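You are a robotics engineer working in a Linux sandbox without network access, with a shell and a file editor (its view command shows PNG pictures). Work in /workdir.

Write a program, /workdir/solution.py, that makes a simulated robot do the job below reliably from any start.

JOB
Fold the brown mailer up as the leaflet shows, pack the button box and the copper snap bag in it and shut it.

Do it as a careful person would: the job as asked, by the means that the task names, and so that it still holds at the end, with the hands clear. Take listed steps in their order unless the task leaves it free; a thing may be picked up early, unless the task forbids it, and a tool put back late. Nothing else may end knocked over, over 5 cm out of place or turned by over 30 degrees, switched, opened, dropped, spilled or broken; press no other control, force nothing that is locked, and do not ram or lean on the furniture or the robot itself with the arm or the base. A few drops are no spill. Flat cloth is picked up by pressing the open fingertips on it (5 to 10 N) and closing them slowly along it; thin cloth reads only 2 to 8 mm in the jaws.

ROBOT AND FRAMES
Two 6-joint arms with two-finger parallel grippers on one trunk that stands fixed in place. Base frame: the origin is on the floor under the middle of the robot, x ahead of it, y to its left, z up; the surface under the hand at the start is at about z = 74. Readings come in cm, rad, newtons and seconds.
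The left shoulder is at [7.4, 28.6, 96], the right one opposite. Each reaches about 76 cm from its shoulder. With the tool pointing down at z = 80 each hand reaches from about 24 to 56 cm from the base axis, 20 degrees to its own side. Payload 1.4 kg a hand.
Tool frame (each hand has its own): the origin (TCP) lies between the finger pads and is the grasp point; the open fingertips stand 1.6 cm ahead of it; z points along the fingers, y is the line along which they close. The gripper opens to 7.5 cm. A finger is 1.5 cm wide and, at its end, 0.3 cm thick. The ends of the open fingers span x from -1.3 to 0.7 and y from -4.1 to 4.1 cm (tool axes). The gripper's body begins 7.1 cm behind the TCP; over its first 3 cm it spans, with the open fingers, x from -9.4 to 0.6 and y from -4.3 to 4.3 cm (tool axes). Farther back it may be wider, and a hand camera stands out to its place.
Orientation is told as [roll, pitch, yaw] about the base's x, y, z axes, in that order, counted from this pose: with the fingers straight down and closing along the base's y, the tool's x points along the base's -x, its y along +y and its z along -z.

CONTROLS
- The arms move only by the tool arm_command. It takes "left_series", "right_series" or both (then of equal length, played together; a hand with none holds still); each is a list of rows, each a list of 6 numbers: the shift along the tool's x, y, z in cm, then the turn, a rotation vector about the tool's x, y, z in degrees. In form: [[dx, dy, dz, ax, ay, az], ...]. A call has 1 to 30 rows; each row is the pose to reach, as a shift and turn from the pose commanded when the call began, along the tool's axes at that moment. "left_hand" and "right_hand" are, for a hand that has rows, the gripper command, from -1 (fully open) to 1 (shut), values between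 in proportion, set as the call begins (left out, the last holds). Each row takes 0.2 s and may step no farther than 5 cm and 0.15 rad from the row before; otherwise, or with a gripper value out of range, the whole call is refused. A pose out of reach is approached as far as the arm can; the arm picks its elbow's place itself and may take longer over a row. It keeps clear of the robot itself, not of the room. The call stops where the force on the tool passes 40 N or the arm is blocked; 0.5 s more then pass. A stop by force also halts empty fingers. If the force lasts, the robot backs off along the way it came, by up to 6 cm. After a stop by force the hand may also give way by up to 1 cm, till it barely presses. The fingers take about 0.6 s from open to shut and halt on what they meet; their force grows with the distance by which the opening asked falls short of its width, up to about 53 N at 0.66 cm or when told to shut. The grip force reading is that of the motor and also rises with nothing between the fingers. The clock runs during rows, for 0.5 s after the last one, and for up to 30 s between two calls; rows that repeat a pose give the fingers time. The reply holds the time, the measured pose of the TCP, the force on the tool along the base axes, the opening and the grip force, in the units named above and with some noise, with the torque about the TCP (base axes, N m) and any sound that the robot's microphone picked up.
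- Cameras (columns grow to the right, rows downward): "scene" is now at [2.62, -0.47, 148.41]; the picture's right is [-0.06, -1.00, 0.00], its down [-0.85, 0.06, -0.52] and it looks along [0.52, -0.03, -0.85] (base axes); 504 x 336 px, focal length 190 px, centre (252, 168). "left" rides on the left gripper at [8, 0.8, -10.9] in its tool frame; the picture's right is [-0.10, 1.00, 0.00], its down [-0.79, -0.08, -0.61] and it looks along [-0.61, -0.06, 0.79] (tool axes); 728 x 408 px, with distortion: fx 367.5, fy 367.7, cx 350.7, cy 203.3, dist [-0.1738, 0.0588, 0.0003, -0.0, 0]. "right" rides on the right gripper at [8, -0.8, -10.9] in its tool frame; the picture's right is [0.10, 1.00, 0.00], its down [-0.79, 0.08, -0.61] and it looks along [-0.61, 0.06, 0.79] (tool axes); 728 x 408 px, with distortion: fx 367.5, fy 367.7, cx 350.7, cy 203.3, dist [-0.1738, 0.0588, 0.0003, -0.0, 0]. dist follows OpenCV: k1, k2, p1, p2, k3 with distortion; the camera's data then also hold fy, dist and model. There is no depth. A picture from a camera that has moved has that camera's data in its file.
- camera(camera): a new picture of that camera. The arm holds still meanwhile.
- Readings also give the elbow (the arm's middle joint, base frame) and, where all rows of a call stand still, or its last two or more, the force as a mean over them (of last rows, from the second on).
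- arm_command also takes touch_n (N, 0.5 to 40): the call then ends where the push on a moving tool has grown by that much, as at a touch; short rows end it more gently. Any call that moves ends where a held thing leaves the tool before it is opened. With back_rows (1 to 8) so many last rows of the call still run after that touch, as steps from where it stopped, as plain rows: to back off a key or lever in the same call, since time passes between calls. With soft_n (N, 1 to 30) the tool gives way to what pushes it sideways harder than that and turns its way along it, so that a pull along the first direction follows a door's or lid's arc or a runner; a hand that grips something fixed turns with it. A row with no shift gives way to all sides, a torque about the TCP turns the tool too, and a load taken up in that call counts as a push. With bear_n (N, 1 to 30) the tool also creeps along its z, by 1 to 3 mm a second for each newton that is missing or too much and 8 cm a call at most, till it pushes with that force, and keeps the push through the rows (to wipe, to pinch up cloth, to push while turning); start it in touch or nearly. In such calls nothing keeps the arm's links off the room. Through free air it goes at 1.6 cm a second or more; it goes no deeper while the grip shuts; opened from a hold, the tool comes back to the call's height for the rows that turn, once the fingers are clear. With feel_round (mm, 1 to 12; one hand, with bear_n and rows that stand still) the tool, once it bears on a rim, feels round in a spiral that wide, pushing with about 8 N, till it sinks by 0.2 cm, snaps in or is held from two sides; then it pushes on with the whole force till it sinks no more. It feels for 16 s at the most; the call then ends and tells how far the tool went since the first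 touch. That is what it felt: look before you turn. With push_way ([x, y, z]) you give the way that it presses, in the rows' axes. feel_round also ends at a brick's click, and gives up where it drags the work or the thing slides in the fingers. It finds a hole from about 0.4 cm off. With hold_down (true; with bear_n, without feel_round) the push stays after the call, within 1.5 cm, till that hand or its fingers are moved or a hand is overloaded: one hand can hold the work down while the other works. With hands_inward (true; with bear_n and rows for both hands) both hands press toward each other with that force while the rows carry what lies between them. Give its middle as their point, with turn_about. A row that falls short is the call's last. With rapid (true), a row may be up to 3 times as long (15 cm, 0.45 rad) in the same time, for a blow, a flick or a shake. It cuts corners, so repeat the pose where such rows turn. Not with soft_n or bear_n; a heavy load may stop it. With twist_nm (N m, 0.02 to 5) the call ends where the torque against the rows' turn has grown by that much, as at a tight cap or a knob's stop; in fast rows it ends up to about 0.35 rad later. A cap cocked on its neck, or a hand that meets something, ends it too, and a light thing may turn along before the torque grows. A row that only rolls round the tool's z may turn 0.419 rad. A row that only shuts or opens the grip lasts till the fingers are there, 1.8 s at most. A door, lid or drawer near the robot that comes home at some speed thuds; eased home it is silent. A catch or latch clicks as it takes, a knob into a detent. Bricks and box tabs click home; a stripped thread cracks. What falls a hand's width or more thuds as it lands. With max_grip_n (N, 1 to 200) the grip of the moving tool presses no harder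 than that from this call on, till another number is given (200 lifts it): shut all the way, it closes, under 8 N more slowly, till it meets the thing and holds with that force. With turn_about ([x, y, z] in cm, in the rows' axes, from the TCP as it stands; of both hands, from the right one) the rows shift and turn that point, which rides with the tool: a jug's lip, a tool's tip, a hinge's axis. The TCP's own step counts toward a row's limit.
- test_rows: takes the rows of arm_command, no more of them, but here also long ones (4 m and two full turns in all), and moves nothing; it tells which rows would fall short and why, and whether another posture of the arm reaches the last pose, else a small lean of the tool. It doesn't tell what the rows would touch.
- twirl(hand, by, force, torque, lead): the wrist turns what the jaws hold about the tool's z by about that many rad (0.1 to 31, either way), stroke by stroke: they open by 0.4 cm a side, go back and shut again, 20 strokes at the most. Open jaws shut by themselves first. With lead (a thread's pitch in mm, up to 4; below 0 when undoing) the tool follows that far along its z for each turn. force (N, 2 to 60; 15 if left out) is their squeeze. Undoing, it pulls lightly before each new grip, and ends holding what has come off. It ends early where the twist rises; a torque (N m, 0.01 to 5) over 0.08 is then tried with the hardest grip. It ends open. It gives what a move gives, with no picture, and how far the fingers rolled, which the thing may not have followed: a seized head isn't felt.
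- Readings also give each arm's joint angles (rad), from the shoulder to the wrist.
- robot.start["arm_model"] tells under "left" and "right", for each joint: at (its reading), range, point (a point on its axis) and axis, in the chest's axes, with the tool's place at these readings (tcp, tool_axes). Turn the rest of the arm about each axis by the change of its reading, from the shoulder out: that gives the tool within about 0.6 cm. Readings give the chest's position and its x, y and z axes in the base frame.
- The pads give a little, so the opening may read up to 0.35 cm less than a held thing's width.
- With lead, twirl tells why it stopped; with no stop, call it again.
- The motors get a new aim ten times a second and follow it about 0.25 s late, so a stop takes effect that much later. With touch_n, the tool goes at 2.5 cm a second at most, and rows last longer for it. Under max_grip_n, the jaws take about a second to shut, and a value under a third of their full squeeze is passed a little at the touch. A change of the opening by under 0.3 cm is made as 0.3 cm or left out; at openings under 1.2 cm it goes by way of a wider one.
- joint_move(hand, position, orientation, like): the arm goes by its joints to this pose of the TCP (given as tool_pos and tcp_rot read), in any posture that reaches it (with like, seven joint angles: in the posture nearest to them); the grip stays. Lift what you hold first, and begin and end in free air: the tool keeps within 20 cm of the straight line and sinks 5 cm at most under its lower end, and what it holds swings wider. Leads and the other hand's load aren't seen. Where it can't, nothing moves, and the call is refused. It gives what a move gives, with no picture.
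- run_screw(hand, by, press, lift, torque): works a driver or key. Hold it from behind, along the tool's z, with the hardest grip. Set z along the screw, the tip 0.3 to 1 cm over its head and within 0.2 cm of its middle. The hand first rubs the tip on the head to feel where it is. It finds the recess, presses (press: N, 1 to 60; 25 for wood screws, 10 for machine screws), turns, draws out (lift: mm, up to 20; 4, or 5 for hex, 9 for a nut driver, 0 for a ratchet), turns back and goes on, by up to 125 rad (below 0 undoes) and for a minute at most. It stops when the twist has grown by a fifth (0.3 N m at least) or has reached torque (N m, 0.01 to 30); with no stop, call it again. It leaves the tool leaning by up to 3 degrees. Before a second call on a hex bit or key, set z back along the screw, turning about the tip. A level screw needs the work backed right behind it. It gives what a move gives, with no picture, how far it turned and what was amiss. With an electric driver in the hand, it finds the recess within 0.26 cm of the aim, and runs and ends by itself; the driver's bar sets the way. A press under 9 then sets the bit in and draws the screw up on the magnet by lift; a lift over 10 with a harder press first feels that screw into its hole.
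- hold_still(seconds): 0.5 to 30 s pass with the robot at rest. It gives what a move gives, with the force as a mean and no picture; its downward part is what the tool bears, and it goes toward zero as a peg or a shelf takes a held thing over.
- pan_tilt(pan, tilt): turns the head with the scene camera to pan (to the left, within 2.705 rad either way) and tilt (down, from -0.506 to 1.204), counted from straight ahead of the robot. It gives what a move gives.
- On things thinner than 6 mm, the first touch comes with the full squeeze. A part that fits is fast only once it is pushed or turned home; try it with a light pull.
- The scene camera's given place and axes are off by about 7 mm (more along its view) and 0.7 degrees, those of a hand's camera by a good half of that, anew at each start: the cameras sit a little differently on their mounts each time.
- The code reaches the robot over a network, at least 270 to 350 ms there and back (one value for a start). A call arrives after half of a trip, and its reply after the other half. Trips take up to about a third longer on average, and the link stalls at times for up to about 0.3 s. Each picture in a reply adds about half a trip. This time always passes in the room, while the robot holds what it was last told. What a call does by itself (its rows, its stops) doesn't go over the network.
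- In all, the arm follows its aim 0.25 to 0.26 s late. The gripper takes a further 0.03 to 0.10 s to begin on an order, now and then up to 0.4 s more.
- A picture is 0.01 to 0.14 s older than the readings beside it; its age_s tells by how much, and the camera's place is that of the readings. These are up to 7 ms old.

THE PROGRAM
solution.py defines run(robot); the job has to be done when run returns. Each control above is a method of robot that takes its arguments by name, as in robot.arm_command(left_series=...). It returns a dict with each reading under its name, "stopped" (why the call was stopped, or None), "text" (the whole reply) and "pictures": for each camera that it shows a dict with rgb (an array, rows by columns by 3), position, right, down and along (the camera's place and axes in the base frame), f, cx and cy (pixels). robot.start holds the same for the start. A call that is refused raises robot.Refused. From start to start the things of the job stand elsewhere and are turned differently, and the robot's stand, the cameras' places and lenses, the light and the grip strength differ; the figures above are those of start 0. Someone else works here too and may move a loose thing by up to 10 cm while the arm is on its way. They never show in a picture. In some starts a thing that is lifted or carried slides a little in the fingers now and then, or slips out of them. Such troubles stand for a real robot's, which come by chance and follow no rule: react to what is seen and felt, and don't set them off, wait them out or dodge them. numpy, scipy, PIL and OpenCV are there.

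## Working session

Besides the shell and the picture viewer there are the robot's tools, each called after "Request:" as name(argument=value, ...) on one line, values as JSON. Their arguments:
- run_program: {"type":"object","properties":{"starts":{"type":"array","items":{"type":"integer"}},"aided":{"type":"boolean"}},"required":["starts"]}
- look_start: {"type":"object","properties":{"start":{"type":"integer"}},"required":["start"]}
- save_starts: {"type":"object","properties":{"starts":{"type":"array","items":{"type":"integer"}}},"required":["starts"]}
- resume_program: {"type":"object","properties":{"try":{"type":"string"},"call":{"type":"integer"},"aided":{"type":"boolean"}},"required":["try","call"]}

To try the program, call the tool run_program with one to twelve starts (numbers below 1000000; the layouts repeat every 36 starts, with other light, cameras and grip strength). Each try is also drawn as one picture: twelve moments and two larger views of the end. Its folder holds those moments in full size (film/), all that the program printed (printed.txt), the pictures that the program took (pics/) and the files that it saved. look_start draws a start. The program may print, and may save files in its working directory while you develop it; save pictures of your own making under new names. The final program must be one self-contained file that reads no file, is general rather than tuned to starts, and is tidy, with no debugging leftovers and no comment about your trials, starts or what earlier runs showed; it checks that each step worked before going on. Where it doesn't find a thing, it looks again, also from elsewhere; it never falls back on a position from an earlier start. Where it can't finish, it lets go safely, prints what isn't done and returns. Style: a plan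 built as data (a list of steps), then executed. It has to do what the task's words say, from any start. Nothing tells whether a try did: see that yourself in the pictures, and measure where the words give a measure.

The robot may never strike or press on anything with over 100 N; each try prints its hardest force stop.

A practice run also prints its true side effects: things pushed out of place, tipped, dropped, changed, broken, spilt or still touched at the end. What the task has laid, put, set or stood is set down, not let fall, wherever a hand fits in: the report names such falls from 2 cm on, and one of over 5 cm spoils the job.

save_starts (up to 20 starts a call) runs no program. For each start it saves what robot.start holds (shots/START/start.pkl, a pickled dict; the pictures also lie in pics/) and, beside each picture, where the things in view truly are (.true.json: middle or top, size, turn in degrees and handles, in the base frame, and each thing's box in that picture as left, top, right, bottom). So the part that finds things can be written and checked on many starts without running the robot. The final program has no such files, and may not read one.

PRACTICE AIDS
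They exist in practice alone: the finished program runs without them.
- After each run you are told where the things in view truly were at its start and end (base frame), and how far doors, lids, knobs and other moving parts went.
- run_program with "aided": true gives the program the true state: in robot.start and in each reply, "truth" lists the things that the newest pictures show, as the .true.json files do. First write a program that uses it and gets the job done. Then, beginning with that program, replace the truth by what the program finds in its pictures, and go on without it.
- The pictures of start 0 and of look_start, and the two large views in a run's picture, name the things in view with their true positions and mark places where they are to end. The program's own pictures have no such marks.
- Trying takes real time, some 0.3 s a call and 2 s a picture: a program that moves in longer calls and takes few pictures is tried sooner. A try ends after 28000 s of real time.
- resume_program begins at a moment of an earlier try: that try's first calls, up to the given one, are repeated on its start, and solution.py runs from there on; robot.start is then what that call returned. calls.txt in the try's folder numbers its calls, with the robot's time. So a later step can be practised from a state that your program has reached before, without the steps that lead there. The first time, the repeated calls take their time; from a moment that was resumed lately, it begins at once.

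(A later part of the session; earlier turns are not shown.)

View /workdir/runs/115_start310/film.png

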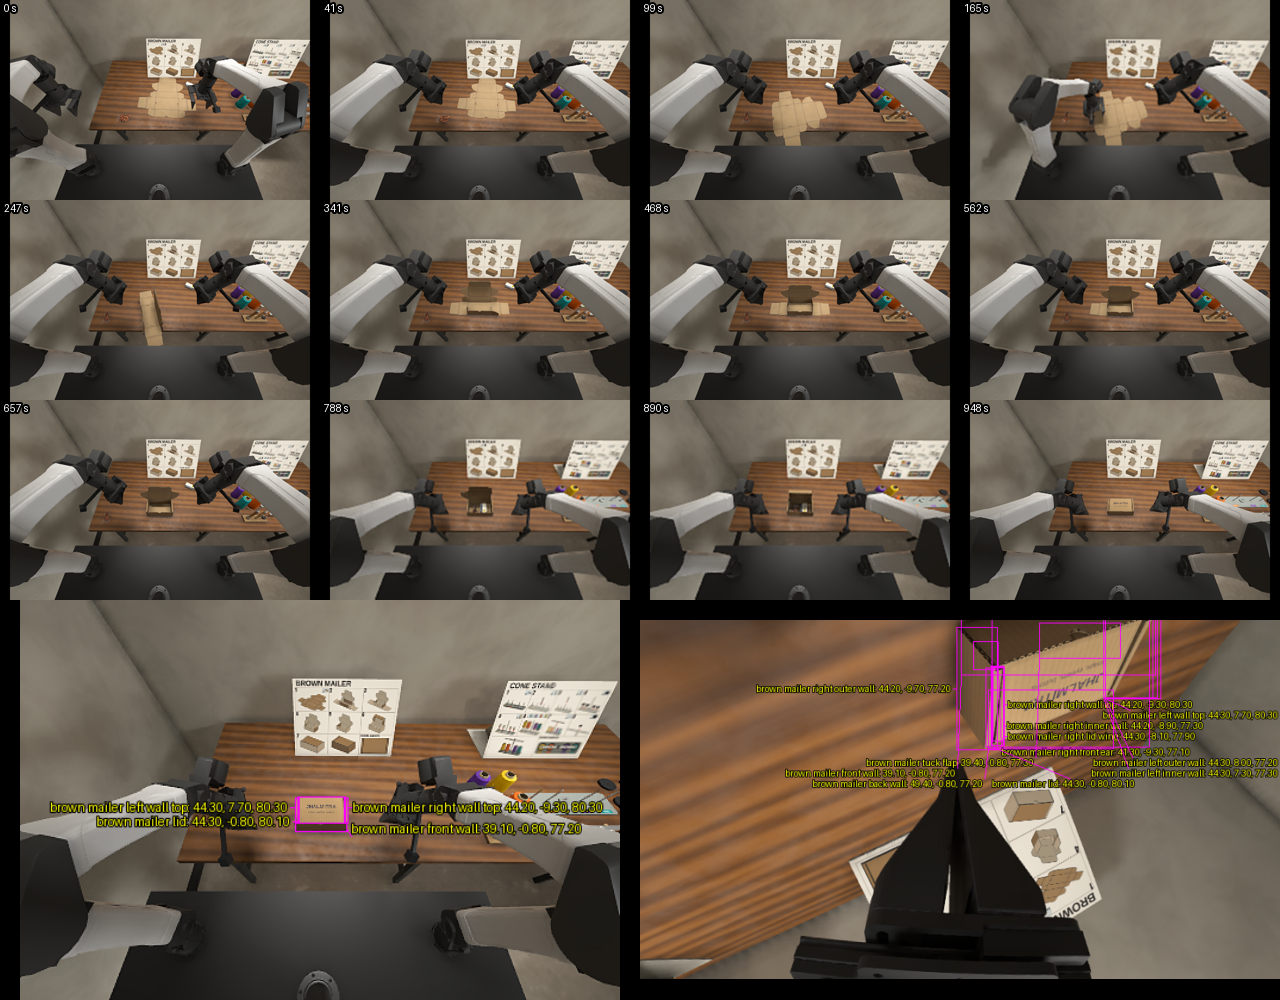

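View /workdir/runs/115_start302/film.png

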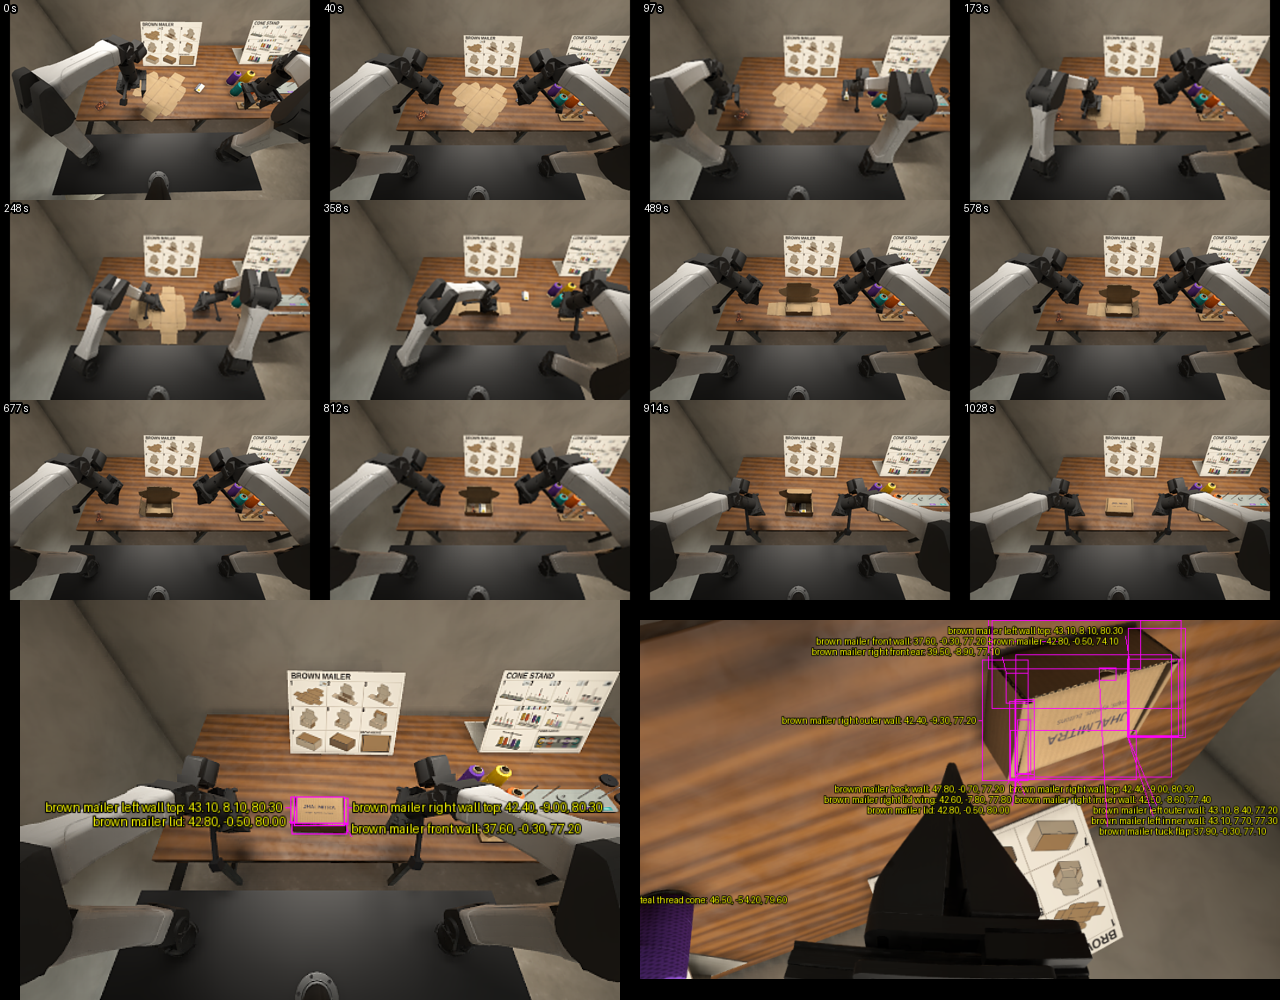

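View /workdir/runs/115_start308/film.png

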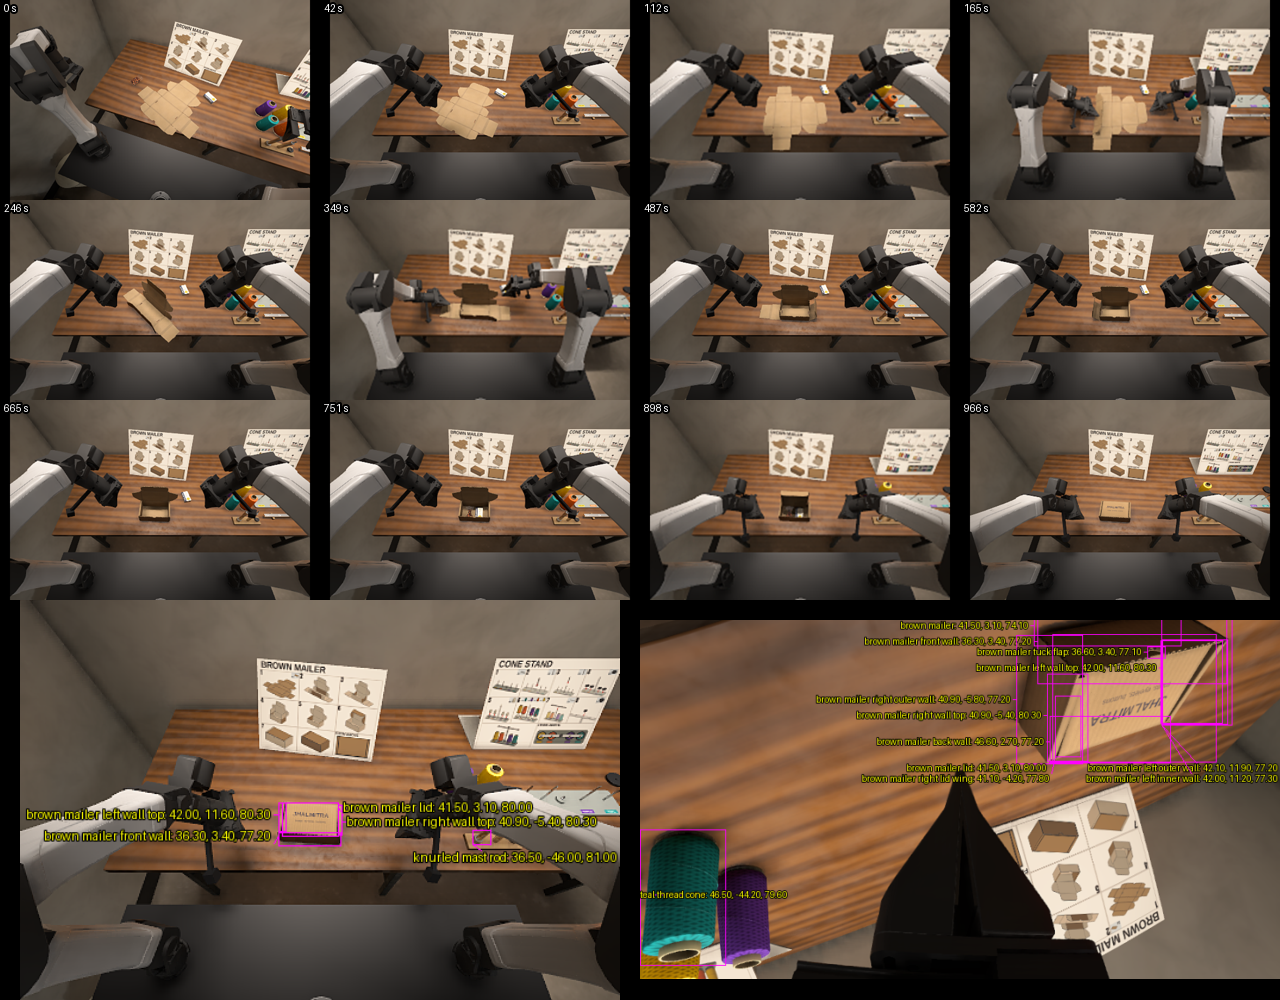

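```bash
cd /workdir && for s in 300 302 308 310; do echo "== $s"; cat runs/115_start$s/printed.txt | head -60; grep -n -i "stop\|force" runs/115_start$s/calls.txt | cut -c1-220 | head -12; done; head -5 runs/115_start310/calls.txt | cut -c1-300
```

```text
== 300
move the copper snap bag out of the way
lay the blank sideways
lay the blank sideways
lift the tuck flap
lift the tuck flap
lift the front wall
lift the front wall
fold the front and back walls up
turn the box to face the robot
turn the box to face the robot
fold the left front ear in
fold the left back ear in
fold the right front ear in
fold the right back ear in
fold the right wall up
roll the right wall in
fold the left wall up
roll the left wall in
pack the button box
pack the copper snap bag
fold the right wing
fold the tuck flap
fold the left wing
shut the lid
press the lid home
The mailer is folded, packed and shut.
== 302
move the button box out of the way
  the button box is not in the jaws
move the button box out of the way
move the copper snap bag out of the way
lay the blank sideways
lift the tuck flap
lift the tuck flap
lift the front wall
lift the front wall
fold the front and back walls up
turn the box to face the robot
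turn the box to face the robot
fold the left front ear in
fold the left back ear in
fold the right front ear in
fold the right back ear in
fold the right wall up
roll the right wall in
fold the left wall up
roll the left wall in
pack the button box
pack the copper snap bag
fold the right wing
fold the tuck flap
fold the left wing
shut the lid
press the lid home
The mailer is folded, packed and shut.
== 308
move the button box out of the way
lay the blank sideways
lift the tuck flap
lift the front wall
fold the front and back walls up
turn the box to face the robot
turn the box to face the robot
fold the left front ear in
fold the left back ear in
fold the right front ear in
fold the right back ear in
fold the right wall up
roll the right wall in
fold the left wall up
roll the left wall in
pack the button box
  the button box is not in the jaws
pack the button box
pack the copper snap bag
fold the right wing
fold the tuck flap
fold the left wing
shut the lid
press the lid home
The mailer is folded, packed and shut.
== 310
move the copper snap bag out of the way
lay the blank sideways
lift the tuck flap
lift the front wall
lift the front wall
fold the front and back walls up
turn the box to face the robot
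turn the box to face the robot
fold the left front ear in
fold the left back ear in
fold the right front ear in
fold the right back ear in
fold the right wall up
roll the right wall in
fold the left wall up
roll the left wall in
pack the button box
pack the copper snap bag
fold the right wing
fold the tuck flap
fold the left wing
shut the lid
press the lid home
The mailer is folded, packed and shut.
1 1.1 s joint_move
2 2.6 s joint_move
3 3.9 s pan_tilt
4 4.2 s camera
5 10.4 s arm_command
```

Request:
run_program(starts=[311,312,313,314,315,316,317,318,319,320,321,322], aided=false)

```text
start 311: the program ran to its end; ended at 1013 s after 405 calls; force stops 2, the hardest at 40 N; side effects: none; picture: runs/116_start311/film.png
truly, at the start (base frame, cm): brown mailer middle [31.2, -7.1, 74.1], turned -95.0 degrees; button box middle [46.4, -31.8, 74.9], turned -93.0 degrees; brown mailer inside top [31.6, -7.1, 74.3], turned -95.0 degrees; copper snap bag middle [48.2, 12.6, 74.9], turned 145.0 degrees; knurled mast rod middle [26.5, -66.0, 81.0], turned -90.0 degrees; teal thread cone middle [36.5, -64.2, 79.6], turned 120.0 degrees; plain mast rod middle [26.5, -71.5, 81.0], turned -90.0 degrees; peg block middle [26.5, -71.0, 75.2], turned -90.0 degrees; purple thread cone middle [46.0, -64.2, 79.6], turned 50.0 degrees; orange thread cone middle [36.5, -73.5, 79.6], turned -20.0 degrees; brown mailer right inner wall middle [29.6, -25.6, 74.1], turned to -0.0 degrees (shut 90.0, open 0.0); black thumb nut middle [26.5, -76.5, 76.1], turned -90.0 degrees; brown mailer left inner wall middle [32.9, 11.4, 74.1], turned to -0.0 degrees (shut 90.0, open 0.0); brown mailer right wall top middle [29.9, -22.3, 74.1], turned to -0.0 degrees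 (shut 90.0, open 0.0); yellow thread cone middle [46.0, -73.5, 79.6], turned -90.0 degrees; brown mailer left wall top middle [32.6, 8.1, 74.1], turned to -0.0 degrees (shut 90.0, open 0.0)
truly, at the end (base frame, cm): brown mailer middle [41.3, 0.4, 74.1], turned -93.0 degrees; brown mailer right wall top middle [40.8, -8.1, 80.2], turned to 92.1 degrees (shut 90.0, open 0.0); brown mailer right front ear middle [37.9, -7.9, 77.1], turned to 89.4 degrees (shut 90.0, open 0.0); brown mailer left wall top middle [41.8, 8.9, 80.3], turned to 89.0 degrees (shut 90.0, open 0.0); brown mailer left front ear middle [38.9, 9.1, 77.1], turned to 89.4 degrees (shut 90.0, open 0.0); brown mailer right outer wall middle [40.8, -8.4, 77.2], turned to 89.6 degrees (shut 90.0, open 0.0); brown mailer right inner wall middle [40.8, -7.7, 77.3], turned to 87.2 degrees (shut 90.0, open 0.0); brown mailer right lid wing middle [41.0, -6.8, 77.8], turned to 101.2 degrees (shut 90.0, open 0.0); brown mailer left outer wall middle [41.8, 9.3, 77.2], turned to 89.5 degrees (shut 90.0, open 0.0); brown mailer left inner wall middle [41.8, 8.5, 77.3], turned to 90.3 degrees (shut 90.0, open 0.0); brown mailer left lid wing middle [41.9, 7.8, 77.8], turned to 97.1 degrees (shut 90.0, open 0.0); brown mailer lid middle [41.3, 0.4, 80.0], turned to 91.5 degrees (shut 90.0, open 0.0); brown mailer front wall middle [36.1, 0.7, 77.2], turned to 89.2 degrees (shut 90.0, open 0.0); brown mailer tuck flap middle [36.4, 0.7, 77.1], turned to 88.1 degrees (shut 90.0, open 0.0); brown mailer back wall middle [46.4, 0.1, 77.2], turned to 91.2 degrees (shut 90.0, open 0.0); mailer leaflet middle [72.9, -10.3, 87.3], turned -82.0 degrees
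truly, parts that move: brown mailer right inner wall turns from 90 (shut) to 0 (open) degrees: -0 at the start, -0 to 116.2 on the way, 87.2 at the end; brown mailer left inner wall turns from 90 (shut) to 0 (open) degrees: -0 at the start, -0 to 119.7 on the way, 90.3 at the end; brown mailer right wall top turns from 90 (shut) to 0 (open) degrees: -0 at the start, -0 to 99.5 on the way, 92.1 at the end; brown mailer left wall top turns from 90 (shut) to 0 (open) degrees: -0 at the start, -0 to 99.7 on the way, 89 at the end; brown mailer right outer wall turns from 90 (shut) to 0 (open) degrees: -0 at the start, -0 to 90.4 on the way, 89.6 at the end; brown mailer right front ear turns from 90 (shut) to 0 (open) degrees: -0 at the start, -27.8 to 146.9 on the way, 89.4 at the end; brown mailer left outer wall turns from 90 (shut) to 0 (open) degrees: -0 at the start, -0 to 90.4 on the way, 89.5 at the end; brown mailer left front ear turns from 90 (shut) to 0 (open) degrees: -0 at the start, -27.8 to 145.5 on the way, 89.4 at the end
move the button box out of the way
move the copper snap bag out of the way
lay the blank sideways
lay the blank sideways
lift the tuck flap
lift the front wall
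lift the front wall
fold the front and back walls up
turn the box to face the robot
turn the box to face the robot
fold the left front ear in
fold the left back ear in
fold the right front ear in
fold the right back ear in
fold the right wall up
roll the right wall in
fold the left wall up
roll the left wall in
pack the button box
pack the copper snap bag
fold the right wing
fold the tuck flap
fold the left wing
shut the lid
press the lid home
The mailer is folded, packed and shut.

start 312: the program ran to its end; ended at 1055 s after 426 calls; force stops 1, the hardest at 40 N; side effects: none; picture: runs/116_start312/film.png
truly, at the start (base frame, cm): brown mailer middle [45.8, -5.1, 74.1], turned -87.0 degrees; button box middle [59.3, -34.9, 74.9], turned 127.0 degrees; brown mailer inside top [46.2, -5.1, 74.3], turned -87.0 degrees; copper snap bag middle [69.8, 17.9, 74.9], turned -75.0 degrees; knurled mast rod middle [41.5, -61.0, 81.0], turned -90.0 degrees; plain mast rod middle [41.5, -66.5, 81.0], turned -90.0 degrees; peg block middle [41.5, -66.0, 75.2], turned -90.0 degrees; teal thread cone middle [51.5, -59.2, 79.6], turned 120.0 degrees; black thumb nut middle [41.5, -71.5, 76.1], turned -90.0 degrees; orange thread cone middle [51.5, -68.5, 79.6], turned -20.0 degrees; purple thread cone middle [61.0, -59.2, 79.6], turned 50.0 degrees; yellow thread cone middle [61.0, -68.5, 79.6], turned -90.0 degrees; brown mailer left inner wall middle [44.8, 13.4, 74.1], turned to -0.0 degrees (shut 90.0, open 0.0); brown mailer right inner wall middle [46.7, -23.7, 74.1], turned to -0.0 degrees (shut 90.0, open 0.0); brown mailer left wall top middle [45.0, 10.2, 74.1], turned to -0.0 degrees (shut 90.0, open 0.0); brown mailer left front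 ear middle [37.2, 5.2, 74.1], turned to -0.0 degrees (shut 90.0, open 0.0)
truly, at the end (base frame, cm): brown mailer middle [42.5, -0.4, 74.1], turned -91.0 degrees; brown mailer right wall top middle [42.3, -8.9, 80.2], turned to 91.3 degrees (shut 90.0, open 0.0); brown mailer right front ear middle [39.4, -8.9, 77.1], turned to 89.4 degrees (shut 90.0, open 0.0); brown mailer left wall top middle [42.7, 8.1, 80.2], turned to 93.3 degrees (shut 90.0, open 0.0); brown mailer right outer wall middle [42.3, -9.3, 77.2], turned to 89.5 degrees (shut 90.0, open 0.0); brown mailer left front ear middle [39.8, 8.2, 77.1], turned to 89.4 degrees (shut 90.0, open 0.0); brown mailer right inner wall middle [42.3, -8.5, 77.3], turned to 88.0 degrees (shut 90.0, open 0.0); brown mailer right lid wing middle [42.5, -7.7, 77.8], turned to 101.1 degrees (shut 90.0, open 0.0); brown mailer left outer wall middle [42.7, 8.4, 77.2], turned to 89.6 degrees (shut 90.0, open 0.0); brown mailer left inner wall middle [42.7, 7.7, 77.2], turned to 86.0 degrees (shut 90.0, open 0.0); brown mailer left lid wing middle [42.8, 7.1, 77.8], turned to 95.2 degrees (shut 90.0, open 0.0); brown mailer front wall middle [37.3, -0.3, 77.2], turned to 89.2 degrees (shut 90.0, open 0.0); brown mailer tuck flap middle [37.6, -0.3, 77.1], turned to 88.1 degrees (shut 90.0, open 0.0); brown mailer lid middle [42.6, -0.4, 80.0], turned to 91.5 degrees (shut 90.0, open 0.0); brown mailer back wall middle [47.6, -0.5, 77.2], turned to 91.2 degrees (shut 90.0, open 0.0)
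truly, parts that move: brown mailer left inner wall turns from 90 (shut) to 0 (open) degrees: -0 at the start, -0.1 to 111.5 on the way, 86 at the end; brown mailer right inner wall turns from 90 (shut) to 0 (open) degrees: -0 at the start, -0.1 to 115.1 on the way, 88 at the end; brown mailer left wall top turns from 90 (shut) to 0 (open) degrees: -0 at the start, -0.1 to 99.7 on the way, 93.3 at the end; brown mailer left front ear turns from 90 (shut) to 0 (open) degrees: -0 at the start, -27.9 to 146.4 on the way, 89.4 at the end; brown mailer right wall top turns from 90 (shut) to 0 (open) degrees: -0 at the start, -0 to 99.5 on the way, 91.3 at the end; brown mailer right front ear turns from 90 (shut) to 0 (open) degrees: -0 at the start, -27.9 to 145.5 on the way, 89.4 at the end; brown mailer left outer wall turns from 90 (shut) to 0 (open) degrees: -0 at the start, -0 to 90.4 on the way, 89.6 at the end; brown mailer right outer wall turns from 90 (shut) to 0 (open) degrees: -0 at the start, -0 to 90.4 on the way, 89.5 at the end
lay the blank sideways
lay the blank sideways
lift the tuck flap
lift the front wall
lift the front wall
lift the front wall
lift the front wall
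lift the front wall
fold the front and back walls up
turn the box to face the robot
turn the box to face the robot
fold the left front ear in
fold the left back ear in
fold the right front ear in
fold the right back ear in
fold the right wall up
roll the right wall in
fold the left wall up
roll the left wall in
pack the button box
lay the copper snap bag ready
pack the copper snap bag
fold the right wing
fold the tuck flap
fold the left wing
shut the lid
press the lid home
The mailer is folded, packed and shut.

start 313: the program ran to its end; ended at 1023 s after 410 calls; force stops 0; side effects: none; picture: runs/116_start313/film.png
truly, at the start (base frame, cm): brown mailer middle [39.8, -0.8, 74.1], turned 59.0 degrees; button box middle [40.3, -33.0, 74.9], turned 125.0 degrees; brown mailer inside top [39.5, -0.6, 74.3], turned 59.0 degrees; copper snap bag middle [62.2, 18.8, 74.9], turned 62.0 degrees; knurled mast rod middle [31.5, -61.0, 81.0], turned -90.0 degrees; plain mast rod middle [31.5, -66.5, 81.0], turned -90.0 degrees; teal thread cone middle [41.5, -59.2, 79.6], turned 120.0 degrees; peg block middle [31.5, -66.0, 75.2], turned -90.0 degrees; orange thread cone middle [41.5, -68.5, 79.6], turned -20.0 degrees; black thumb nut middle [31.5, -71.5, 76.1], turned -90.0 degrees; purple thread cone middle [51.0, -59.2, 79.6], turned 50.0 degrees; brown mailer right lid wing middle [31.1, 16.1, 74.1], turned to 0.0 degrees (shut 90.0, open 0.0); yellow thread cone middle [51.0, -68.5, 79.6], turned -90.0 degrees; brown mailer left inner wall middle [30.2, -16.7, 74.1], turned to -0.0 degrees (shut 90.0, open 0.0); brown mailer right back ear middle [38.5, 12.6, 74.1], turned to 0.0 degrees (shut 90.0, open 0.0); brown mailer left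 wall top middle [31.9, -13.9, 74.1], turned to -0.0 degrees (shut 90.0, open 0.0)
truly, at the end (base frame, cm): brown mailer middle [43.5, -0.4, 74.1], turned -92.0 degrees; brown mailer right wall top middle [43.2, -8.9, 80.3], turned to 88.9 degrees (shut 90.0, open 0.0); brown mailer right front ear middle [40.3, -8.8, 77.1], turned to 89.4 degrees (shut 90.0, open 0.0); brown mailer left wall top middle [43.7, 8.1, 80.2], turned to 93.4 degrees (shut 90.0, open 0.0); brown mailer left front ear middle [40.8, 8.2, 77.1], turned to 89.4 degrees (shut 90.0, open 0.0); brown mailer right outer wall middle [43.2, -9.3, 77.2], turned to 89.5 degrees (shut 90.0, open 0.0); brown mailer right inner wall middle [43.2, -8.5, 77.3], turned to 90.4 degrees (shut 90.0, open 0.0); brown mailer right lid wing middle [43.4, -7.8, 77.8], turned to 99.1 degrees (shut 90.0, open 0.0); brown mailer left outer wall middle [43.7, 8.4, 77.2], turned to 89.6 degrees (shut 90.0, open 0.0); brown mailer left inner wall middle [43.7, 7.7, 77.2], turned to 85.9 degrees (shut 90.0, open 0.0); brown mailer left lid wing middle [43.8, 6.9, 77.8], turned to 101.1 degrees (shut 90.0, open 0.0); brown mailer front wall middle [38.3, -0.3, 77.2], turned to 89.2 degrees (shut 90.0, open 0.0); brown mailer tuck flap middle [38.6, -0.3, 77.1], turned to 88.1 degrees (shut 90.0, open 0.0); brown mailer lid middle [43.5, -0.4, 80.0], turned to 91.5 degrees (shut 90.0, open 0.0); brown mailer back wall middle [48.6, -0.6, 77.2], turned to 91.2 degrees (shut 90.0, open 0.0); knurled mast rod middle [31.5, -61.0, 81.0], turned -90.0 degrees
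truly, parts that move: brown mailer right lid wing turns from 90 (shut) to 0 (open) degrees: 0 at the start, 0 to 169.9 on the way, 99.1 at the end; brown mailer left inner wall turns from 90 (shut) to 0 (open) degrees: -0 at the start, -0 to 110.4 on the way, 85.9 at the end; brown mailer right back ear turns from 90 (shut) to 0 (open) degrees: 0 at the start, -23.9 to 145.9 on the way, 89.4 at the end; brown mailer left wall top turns from 90 (shut) to 0 (open) degrees: -0 at the start, -0 to 99.6 on the way, 93.4 at the end; brown mailer left outer wall turns from 90 (shut) to 0 (open) degrees: -0 at the start, -0 to 90.4 on the way, 89.6 at the end; brown mailer left front ear turns from 90 (shut) to 0 (open) degrees: -0 at the start, -27.8 to 144.8 on the way, 89.4 at the end; brown mailer left back ear turns from 90 (shut) to 0 (open) degrees: 0 at the start, -23.9 to 150.4 on the way, 89.4 at the end; brown mailer tuck flap turns from 90 (shut) to 0 (open) degrees: -0 at the start, -0 to 115.5 on the way, 88.1 at the end
move the button box out of the way
lay the blank sideways
lay the blank sideways
lift the tuck flap
lift the front wall
lift the front wall
fold the front and back walls up
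turn the box to face the robot
turn the box to face the robot
turn the box to face the robot
fold the left front ear in
fold the left back ear in
fold the right front ear in
fold the right back ear in
fold the right wall up
roll the right wall in
fold the left wall up
roll the left wall in
pack the button box
pack the copper snap bag
fold the right wing
fold the tuck flap
fold the left wing
shut the lid
press the lid home
The mailer is folded, packed and shut.

start 314: the program ran to its end; ended at 1012 s after 409 calls; force stops 1, the hardest at 40 N; side effects: none; picture: runs/116_start314/film.png
truly, at the start (base frame, cm): brown mailer middle [45.5, -2.4, 74.1], turned 14.0 degrees; button box middle [41.9, -46.4, 74.9], turned 153.0 degrees; brown mailer inside top [45.4, -2.0, 74.3], turned 14.0 degrees; copper snap bag middle [44.7, 31.2, 74.9], turned 83.0 degrees; knurled mast rod middle [31.5, -61.0, 81.0], turned -90.0 degrees; plain mast rod middle [31.5, -66.5, 81.0], turned -90.0 degrees; teal thread cone middle [41.5, -59.2, 79.6], turned 120.0 degrees; peg block middle [31.5, -66.0, 75.2], turned -90.0 degrees; orange thread cone middle [41.5, -68.5, 79.6], turned -20.0 degrees; brown mailer left lid wing middle [32.0, 11.0, 74.1], turned to 0.0 degrees (shut 90.0, open 0.0); black thumb nut middle [31.5, -71.5, 76.1], turned -90.0 degrees; brown mailer left back ear middle [33.1, 2.8, 74.1], turned to 0.0 degrees (shut 90.0, open 0.0); purple thread cone middle [51.0, -59.2, 79.6], turned 50.0 degrees; brown mailer left wall top middle [30.7, -6.1, 74.1], turned to -0.0 degrees (shut 90.0, open 0.0); brown mailer left inner wall middle [27.5, -6.8, 74.1], turned to -0.0 degrees (shut 90.0, open 0.0); brown mailer lid middle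 [41.6, 13.4, 74.1], turned to -0.0 degrees (shut 90.0, open 0.0)
truly, at the end (base frame, cm): brown mailer middle [42.4, -0.9, 74.1], turned -90.0 degrees; brown mailer right wall top middle [42.4, -9.5, 80.3], turned to 88.1 degrees (shut 90.0, open 0.0); brown mailer right front ear middle [39.5, -9.5, 77.1], turned to 89.4 degrees (shut 90.0, open 0.0); brown mailer left wall top middle [42.4, 7.6, 80.3], turned to 90.3 degrees (shut 90.0, open 0.0); brown mailer right outer wall middle [42.4, -9.8, 77.2], turned to 89.5 degrees (shut 90.0, open 0.0); brown mailer right inner wall middle [42.4, -9.1, 77.3], turned to 91.3 degrees (shut 90.0, open 0.0); brown mailer left front ear middle [39.5, 7.6, 77.1], turned to 89.4 degrees (shut 90.0, open 0.0); brown mailer right lid wing middle [42.6, -8.4, 77.8], turned to 96.4 degrees (shut 90.0, open 0.0); brown mailer left outer wall middle [42.4, 7.9, 77.2], turned to 89.5 degrees (shut 90.0, open 0.0); brown mailer left inner wall middle [42.4, 7.2, 77.3], turned to 89.0 degrees (shut 90.0, open 0.0); brown mailer left lid wing middle [42.6, 6.3, 77.8], turned to 100.4 degrees (shut 90.0, open 0.0); brown mailer front wall middle [37.3, -0.9, 77.2], turned to 89.2 degrees (shut 90.0, open 0.0); brown mailer tuck flap middle [37.6, -0.9, 77.1], turned to 88.1 degrees (shut 90.0, open 0.0); brown mailer lid middle [42.5, -0.9, 80.0], turned to 91.5 degrees (shut 90.0, open 0.0); brown mailer back wall middle [47.5, -0.9, 77.2], turned to 91.2 degrees (shut 90.0, open 0.0); teal thread cone middle [41.5, -59.2, 79.6], turned 120.0 degrees
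truly, parts that move: brown mailer left lid wing turns from 90 (shut) to 0 (open) degrees: 0 at the start, -0.1 to 172 on the way, 100.4 at the end; brown mailer left back ear turns from 90 (shut) to 0 (open) degrees: 0 at the start, -22.3 to 153.8 on the way, 89.4 at the end; brown mailer left wall top turns from 90 (shut) to 0 (open) degrees: -0 at the start, -0.1 to 99.7 on the way, 90.3 at the end; brown mailer left inner wall turns from 90 (shut) to 0 (open) degrees: -0 at the start, -0 to 119.3 on the way, 89 at the end; brown mailer lid turns from 90 (shut) to 0 (open) degrees: -0 at the start, -9.1 to 91.5 on the way, 91.5 at the end; brown mailer tuck flap turns from 90 (shut) to 0 (open) degrees: -0 at the start, -0 to 115.6 on the way, 88.1 at the end; brown mailer left front ear turns from 90 (shut) to 0 (open) degrees: -0 at the start, -24.8 to 144.9 on the way, 89.4 at the end; brown mailer left outer wall turns from 90 (shut) to 0 (open) degrees: -0 at the start, -0 to 90.4 on the way, 89.5 at the end
move the copper snap bag out of the way
lay the blank sideways
lift the tuck flap
lift the front wall
lift the front wall
lift the front wall
fold the front and back walls up
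turn the box to face the robot
turn the box to face the robot
turn the box to face the robot
fold the left front ear in
fold the left back ear in
fold the right front ear in
fold the right back ear in
fold the right wall up
roll the right wall in
fold the left wall up
roll the left wall in
pack the button box
pack the copper snap bag
fold the right wing
fold the tuck flap
fold the left wing
shut the lid
press the lid home
The mailer is folded, packed and shut.

start 315: the program ran to its end; ended at 994 s after 407 calls; force stops 0; side effects: none; picture: runs/116_start315/film.png
truly, at the start (base frame, cm): brown mailer middle [43.6, 0.2, 74.1], turned 132.0 degrees; button box middle [60.3, -28.8, 74.9], turned 49.0 degrees; brown mailer inside top [43.3, -0.1, 74.3], turned 132.0 degrees; copper snap bag middle [45.3, 28.3, 74.9], turned -166.0 degrees; knurled mast rod middle [36.5, -51.0, 81.0], turned -90.0 degrees; plain mast rod middle [36.5, -56.5, 81.0], turned -90.0 degrees; peg block middle [36.5, -56.0, 75.2], turned -90.0 degrees; teal thread cone middle [46.5, -49.2, 79.6], turned 120.0 degrees; black thumb nut middle [36.5, -61.5, 76.1], turned -90.0 degrees; orange thread cone middle [46.5, -58.5, 79.6], turned -20.0 degrees; purple thread cone middle [56.0, -49.2, 79.6], turned 50.0 degrees; yellow thread cone middle [56.0, -58.5, 79.6], turned -90.0 degrees; brown mailer tuck flap middle [25.8, -15.9, 74.1], turned to -0.0 degrees (shut 90.0, open 0.0); brown mailer left lid wing middle [38.2, -18.1, 74.1], turned to 0.0 degrees (shut 90.0, open 0.0); brown mailer right inner wall middle [31.1, 13.9, 74.1], turned to -0.0 degrees (shut 90.0, open 0.0); brown mailer lid middle [31.5, -10.7, 74.1], turned to -0.0 degrees (shut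 90.0, open 0.0)
truly, at the end (base frame, cm): brown mailer middle [43.4, -0.6, 74.1], turned -92.0 degrees; brown mailer right wall top middle [43.1, -9.1, 80.3], turned to 89.5 degrees (shut 90.0, open 0.0); brown mailer right front ear middle [40.2, -9.0, 77.1], turned to 89.4 degrees (shut 90.0, open 0.0); brown mailer left wall top middle [43.7, 8.0, 80.3], turned to 89.6 degrees (shut 90.0, open 0.0); brown mailer left front ear middle [40.7, 8.0, 77.1], turned to 89.4 degrees (shut 90.0, open 0.0); brown mailer right outer wall middle [43.1, -9.4, 77.2], turned to 89.5 degrees (shut 90.0, open 0.0); brown mailer right inner wall middle [43.1, -8.7, 77.3], turned to 89.8 degrees (shut 90.0, open 0.0); brown mailer right lid wing middle [43.3, -7.8, 77.8], turned to 101.2 degrees (shut 90.0, open 0.0); brown mailer left outer wall middle [43.7, 8.3, 77.2], turned to 89.5 degrees (shut 90.0, open 0.0); brown mailer left inner wall middle [43.7, 7.6, 77.3], turned to 89.8 degrees (shut 90.0, open 0.0); brown mailer left lid wing middle [43.8, 6.9, 77.8], turned to 96.9 degrees (shut 90.0, open 0.0); brown mailer front wall middle [38.2, -0.4, 77.2], turned to 89.2 degrees (shut 90.0, open 0.0); brown mailer tuck flap middle [38.5, -0.4, 77.1], turned to 88.1 degrees (shut 90.0, open 0.0); brown mailer lid middle [43.4, -0.6, 80.0], turned to 91.5 degrees (shut 90.0, open 0.0); brown mailer back wall middle [48.5, -0.7, 77.2], turned to 91.2 degrees (shut 90.0, open 0.0); knurled mast rod middle [36.5, -51.0, 81.0], turned -90.0 degrees
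truly, parts that move: brown mailer tuck flap turns from 90 (shut) to 0 (open) degrees: -0 at the start, -0 to 115.5 on the way, 88.1 at the end; brown mailer left lid wing turns from 90 (shut) to 0 (open) degrees: 0 at the start, -0.4 to 165.1 on the way, 96.9 at the end; brown mailer right inner wall turns from 90 (shut) to 0 (open) degrees: -0 at the start, -0 to 119.5 on the way, 89.8 at the end; brown mailer lid turns from 90 (shut) to 0 (open) degrees: -0 at the start, -10.9 to 91.5 on the way, 91.5 at the end; brown mailer left back ear turns from 90 (shut) to 0 (open) degrees: 0 at the start, -23.9 to 143.9 on the way, 89.4 at the end; brown mailer right wall top turns from 90 (shut) to 0 (open) degrees: -0 at the start, -0 to 99.6 on the way, 89.5 at the end; brown mailer right outer wall turns from 90 (shut) to 0 (open) degrees: -0 at the start, -0 to 90.4 on the way, 89.5 at the end; brown mailer right front ear turns from 90 (shut) to 0 (open) degrees: -0 at the start, -28 to 145.7 on the way, 89.4 at the end
move the copper snap bag out of the way
lay the blank sideways
lift the tuck flap
lift the front wall
fold the front and back walls up
turn the box to face the robot
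turn the box to face the robot
turn the box to face the robot
fold the left front ear in
fold the left back ear in
fold the right front ear in
fold the right back ear in
fold the right wall up
roll the right wall in
fold the left wall up
roll the left wall in
pack the button box
  the button box cannot be taken as it lies
lay the button box ready
pack the button box
pack the copper snap bag
fold the right wing
fold the tuck flap
fold the left wing
shut the lid
press the lid home
The mailer is folded, packed and shut.

start 316: the program ran to its end; ended at 1001 s after 395 calls; force stops 0; side effects: none; picture: runs/116_start316/film.png
truly, at the start (base frame, cm): brown mailer middle [44.7, -17.5, 74.1], turned -40.0 degrees; button box middle [46.7, -45.9, 74.9], turned -160.0 degrees; brown mailer inside top [45.0, -17.2, 74.3], turned -40.0 degrees; copper snap bag middle [49.4, 28.2, 74.9], turned 15.0 degrees; knurled mast rod middle [36.5, -61.0, 81.0], turned -90.0 degrees; plain mast rod middle [36.5, -66.5, 81.0], turned -90.0 degrees; peg block middle [36.5, -66.0, 75.2], turned -90.0 degrees; teal thread cone middle [46.5, -59.2, 79.6], turned 120.0 degrees; black thumb nut middle [36.5, -71.5, 76.1], turned -90.0 degrees; orange thread cone middle [46.5, -68.5, 79.6], turned -20.0 degrees; purple thread cone middle [56.0, -59.2, 79.6], turned 50.0 degrees; brown mailer front wall middle [39.5, -23.8, 74.1], turned to 0.0 degrees (shut 90.0, open 0.0); brown mailer right front ear middle [47.8, -30.6, 74.1], turned to -0.0 degrees (shut 90.0, open 0.0); yellow thread cone middle [56.0, -68.5, 79.6], turned -90.0 degrees; brown mailer left front ear middle [31.3, -16.8, 74.1], turned to -0.0 degrees (shut 90.0, open 0.0)
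truly, at the end (base frame, cm): brown mailer middle [41.5, -1.0, 74.1], turned -90.0 degrees; brown mailer right wall top middle [41.6, -9.5, 80.3], turned to 86.0 degrees (shut 90.0, open 0.0); brown mailer right front ear middle [38.6, -9.5, 77.1], turned to 89.4 degrees (shut 90.0, open 0.0); brown mailer left wall top middle [41.4, 7.5, 80.2], turned to 91.9 degrees (shut 90.0, open 0.0); brown mailer left front ear middle [38.5, 7.5, 77.1], turned to 89.4 degrees (shut 90.0, open 0.0); brown mailer right outer wall middle [41.6, -9.8, 77.2], turned to 89.6 degrees (shut 90.0, open 0.0); brown mailer right inner wall middle [41.6, -9.1, 77.3], turned to 93.3 degrees (shut 90.0, open 0.0); brown mailer right lid wing middle [41.7, -8.2, 77.8], turned to 100.9 degrees (shut 90.0, open 0.0); brown mailer left outer wall middle [41.4, 7.9, 77.2], turned to 89.6 degrees (shut 90.0, open 0.0); brown mailer left inner wall middle [41.4, 7.2, 77.3], turned to 87.4 degrees (shut 90.0, open 0.0); brown mailer left lid wing middle [41.6, 6.4, 77.8], turned to 97.9 degrees (shut 90.0, open 0.0); brown mailer front wall middle [36.3, -1.0, 77.2], turned to 89.2 degrees (shut 90.0, open 0.0); brown mailer tuck flap middle [36.6, -1.0, 77.1], turned to 88.1 degrees (shut 90.0, open 0.0); brown mailer lid middle [41.5, -1.0, 80.0], turned to 91.5 degrees (shut 90.0, open 0.0); brown mailer back wall middle [46.6, -0.9, 77.2], turned to 91.2 degrees (shut 90.0, open 0.0)
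truly, parts that move: brown mailer front wall turns from 90 (shut) to 0 (open) degrees: 0 at the start, 0 to 148.5 on the way, 89.2 at the end; brown mailer right front ear turns from 90 (shut) to 0 (open) degrees: -0 at the start, -27.8 to 145.7 on the way, 89.4 at the end; brown mailer left front ear turns from 90 (shut) to 0 (open) degrees: -0 at the start, -27.8 to 145.9 on the way, 89.4 at the end; brown mailer left lid wing turns from 90 (shut) to 0 (open) degrees: 0 at the start, -0.1 to 166.7 on the way, 97.9 at the end; brown mailer left back ear turns from 90 (shut) to 0 (open) degrees: 0 at the start, -23.9 to 144.4 on the way, 89.4 at the end; brown mailer right outer wall turns from 90 (shut) to 0 (open) degrees: -0 at the start, -0 to 90.4 on the way, 89.6 at the end; brown mailer left inner wall turns from 90 (shut) to 0 (open) degrees: -0 at the start, -0 to 118.9 on the way, 87.4 at the end; brown mailer left outer wall turns from 90 (shut) to 0 (open) degrees: -0 at the start, -0 to 90.4 on the way, 89.6 at the end
move the copper snap bag out of the way
lay the blank sideways
lift the tuck flap
lift the tuck flap
lift the front wall
lift the front wall
fold the front and back walls up
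turn the box to face the robot
turn the box to face the robot
fold the left front ear in
fold the left back ear in
fold the right front ear in
fold the right back ear in
fold the right wall up
roll the right wall in
fold the left wall up
roll the left wall in
pack the button box
pack the copper snap bag
fold the right wing
fold the tuck flap
fold the left wing
shut the lid
press the lid home
The mailer is folded, packed and shut.

start 317: the program ran to its end; ended at 953 s after 384 calls; force stops 0; side effects: none; picture: runs/116_start317/film.png
truly, at the start (base frame, cm): brown mailer middle [42.9, -0.9, 74.1], turned -78.0 degrees; button box middle [54.0, -27.6, 74.9], turned -147.0 degrees; brown mailer inside top [43.3, -0.8, 74.3], turned -78.0 degrees; copper snap bag middle [47.1, 27.2, 74.9], turned -24.0 degrees; brown mailer left front ear middle [32.8, 7.8, 74.1], turned to -0.0 degrees (shut 90.0, open 0.0); brown mailer left outer wall middle [40.4, 10.7, 74.1], turned to -0.0 degrees (shut 90.0, open 0.0); brown mailer left wall top middle [39.6, 14.0, 74.1], turned to -0.0 degrees (shut 90.0, open 0.0); brown mailer left inner wall middle [38.9, 17.2, 74.1], turned to -0.0 degrees (shut 90.0, open 0.0); brown mailer front wall middle [35.0, -2.7, 74.1], turned to 0.0 degrees (shut 90.0, open 0.0); knurled mast rod middle [36.5, -61.0, 81.0], turned -90.0 degrees; brown mailer left back ear middle [48.5, 11.3, 74.1], turned to 0.0 degrees (shut 90.0, open 0.0); plain mast rod middle [36.5, -66.5, 81.0], turned -90.0 degrees; brown mailer back wall middle [51.0, 0.8, 74.1], turned to -0.0 degrees (shut 90.0, open 0.0); teal thread cone middle [46.5, -59.2, 79.6], turned 120.0 degrees; brown mailer right front ear middle [37.4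, -13.2, 74.1], turned to -0.0 degrees (shut 90.0, open 0.0); peg block middle [36.5, -66.0, 75.2], turned -90.0 degrees
truly, at the end (base frame, cm): brown mailer middle [41.9, -0.4, 74.1], turned -93.0 degrees; brown mailer right wall top middle [41.5, -8.9, 80.3], turned to 89.5 degrees (shut 90.0, open 0.0); brown mailer right front ear middle [38.5, -8.7, 77.1], turned to 89.4 degrees (shut 90.0, open 0.0); brown mailer left wall top middle [42.3, 8.2, 80.3], turned to 89.4 degrees (shut 90.0, open 0.0); brown mailer left front ear middle [39.4, 8.3, 77.1], turned to 89.4 degrees (shut 90.0, open 0.0); brown mailer right outer wall middle [41.4, -9.2, 77.2], turned to 89.5 degrees (shut 90.0, open 0.0); brown mailer right inner wall middle [41.5, -8.5, 77.3], turned to 89.9 degrees (shut 90.0, open 0.0); brown mailer right lid wing middle [41.6, -7.6, 77.8], turned to 100.8 degrees (shut 90.0, open 0.0); brown mailer left outer wall middle [42.3, 8.5, 77.2], turned to 89.5 degrees (shut 90.0, open 0.0); brown mailer left inner wall middle [42.3, 7.8, 77.3], turned to 90.0 degrees (shut 90.0, open 0.0); brown mailer left lid wing middle [42.4, 7.2, 77.8], turned to 94.0 degrees (shut 90.0, open 0.0); brown mailer front wall middle [36.7, -0.1, 77.2], turned to 89.2 degrees (shut 90.0, open 0.0); brown mailer tuck flap middle [37.0, -0.1, 77.1], turned to 88.1 degrees (shut 90.0, open 0.0); brown mailer lid middle [41.9, -0.4, 80.0], turned to 91.5 degrees (shut 90.0, open 0.0); brown mailer back wall middle [47.0, -0.6, 77.2], turned to 91.2 degrees (shut 90.0, open 0.0)
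truly, parts that move: brown mailer left front ear turns from 90 (shut) to 0 (open) degrees: -0 at the start, -27.8 to 145.7 on the way, 89.4 at the end; brown mailer left outer wall turns from 90 (shut) to 0 (open) degrees: -0 at the start, -0.1 to 90.4 on the way, 89.5 at the end; brown mailer left wall top turns from 90 (shut) to 0 (open) degrees: -0 at the start, -0 to 99.7 on the way, 89.4 at the end; brown mailer left inner wall turns from 90 (shut) to 0 (open) degrees: -0 at the start, -0 to 119.5 on the way, 90 at the end; brown mailer front wall turns from 90 (shut) to 0 (open) degrees: 0 at the start, 0 to 148.6 on the way, 89.2 at the end; brown mailer left back ear turns from 90 (shut) to 0 (open) degrees: 0 at the start, -23.9 to 144.9 on the way, 89.4 at the end; brown mailer back wall turns from 90 (shut) to 0 (open) degrees: -0 at the start, -0 to 146.4 on the way, 91.2 at the end; brown mailer right front ear turns from 90 (shut) to 0 (open) degrees: -0 at the start, -27.8 to 145.4 on the way, 89.4 at the end
move the copper snap bag out of the way
lay the blank sideways
lift the tuck flap
lift the front wall
lift the front wall
fold the front and back walls up
turn the box to face the robot
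turn the box to face the robot
fold the left front ear in
fold the left back ear in
fold the right front ear in
fold the right back ear in
fold the right wall up
roll the right wall in
fold the left wall up
roll the left wall in
pack the button box
pack the copper snap bag
fold the right wing
fold the tuck flap
fold the left wing
shut the lid
press the lid home
The mailer is folded, packed and shut.

start 318: the program ran to its end; ended at 957 s after 386 calls; force stops 0; side effects: none; picture: runs/116_start318/film.png
truly, at the start (base frame, cm): brown mailer middle [47.1, 2.7, 74.1], turned -118.0 degrees; button box middle [41.0, -28.9, 74.9], turned 133.0 degrees; brown mailer inside top [47.5, 2.5, 74.3], turned -118.0 degrees; copper snap bag middle [54.2, 32.1, 74.9], turned -154.0 degrees; brown mailer right inner wall middle [38.5, -13.8, 74.1], turned to -0.0 degrees (shut 90.0, open 0.0); brown mailer right wall top middle [40.0, -10.9, 74.1], turned to -0.0 degrees (shut 90.0, open 0.0); brown mailer right front ear middle [35.0, -3.1, 74.1], turned to -0.0 degrees (shut 90.0, open 0.0); brown mailer right outer wall middle [41.6, -7.9, 74.1], turned to -0.0 degrees (shut 90.0, open 0.0); brown mailer right back ear middle [49.2, -10.6, 74.1], turned to 0.0 degrees (shut 90.0, open 0.0); brown mailer front wall middle [39.9, 6.5, 74.1], turned to 0.0 degrees (shut 90.0, open 0.0); brown mailer back wall middle [54.4, -1.2, 74.1], turned to -0.0 degrees (shut 90.0, open 0.0); brown mailer right lid wing middle [56.9, -13.7, 74.1], turned to 0.0 degrees (shut 90.0, open 0.0); brown mailer left front ear middle [45.0, 15.9, 74.1], turned to -0.0 degrees (shut 90.0, open 0.0); brown mailer lid middle [61.5, -4.9, 74.1], turned to -0.0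 degrees (shut 90.0, open 0.0); brown mailer left outer wall middle [52.7, 13.2, 74.1], turned to -0.0 degrees (shut 90.0, open 0.0); brown mailer left back ear middle [59.3, 8.4, 74.1], turned to 0.0 degrees (shut 90.0, open 0.0)
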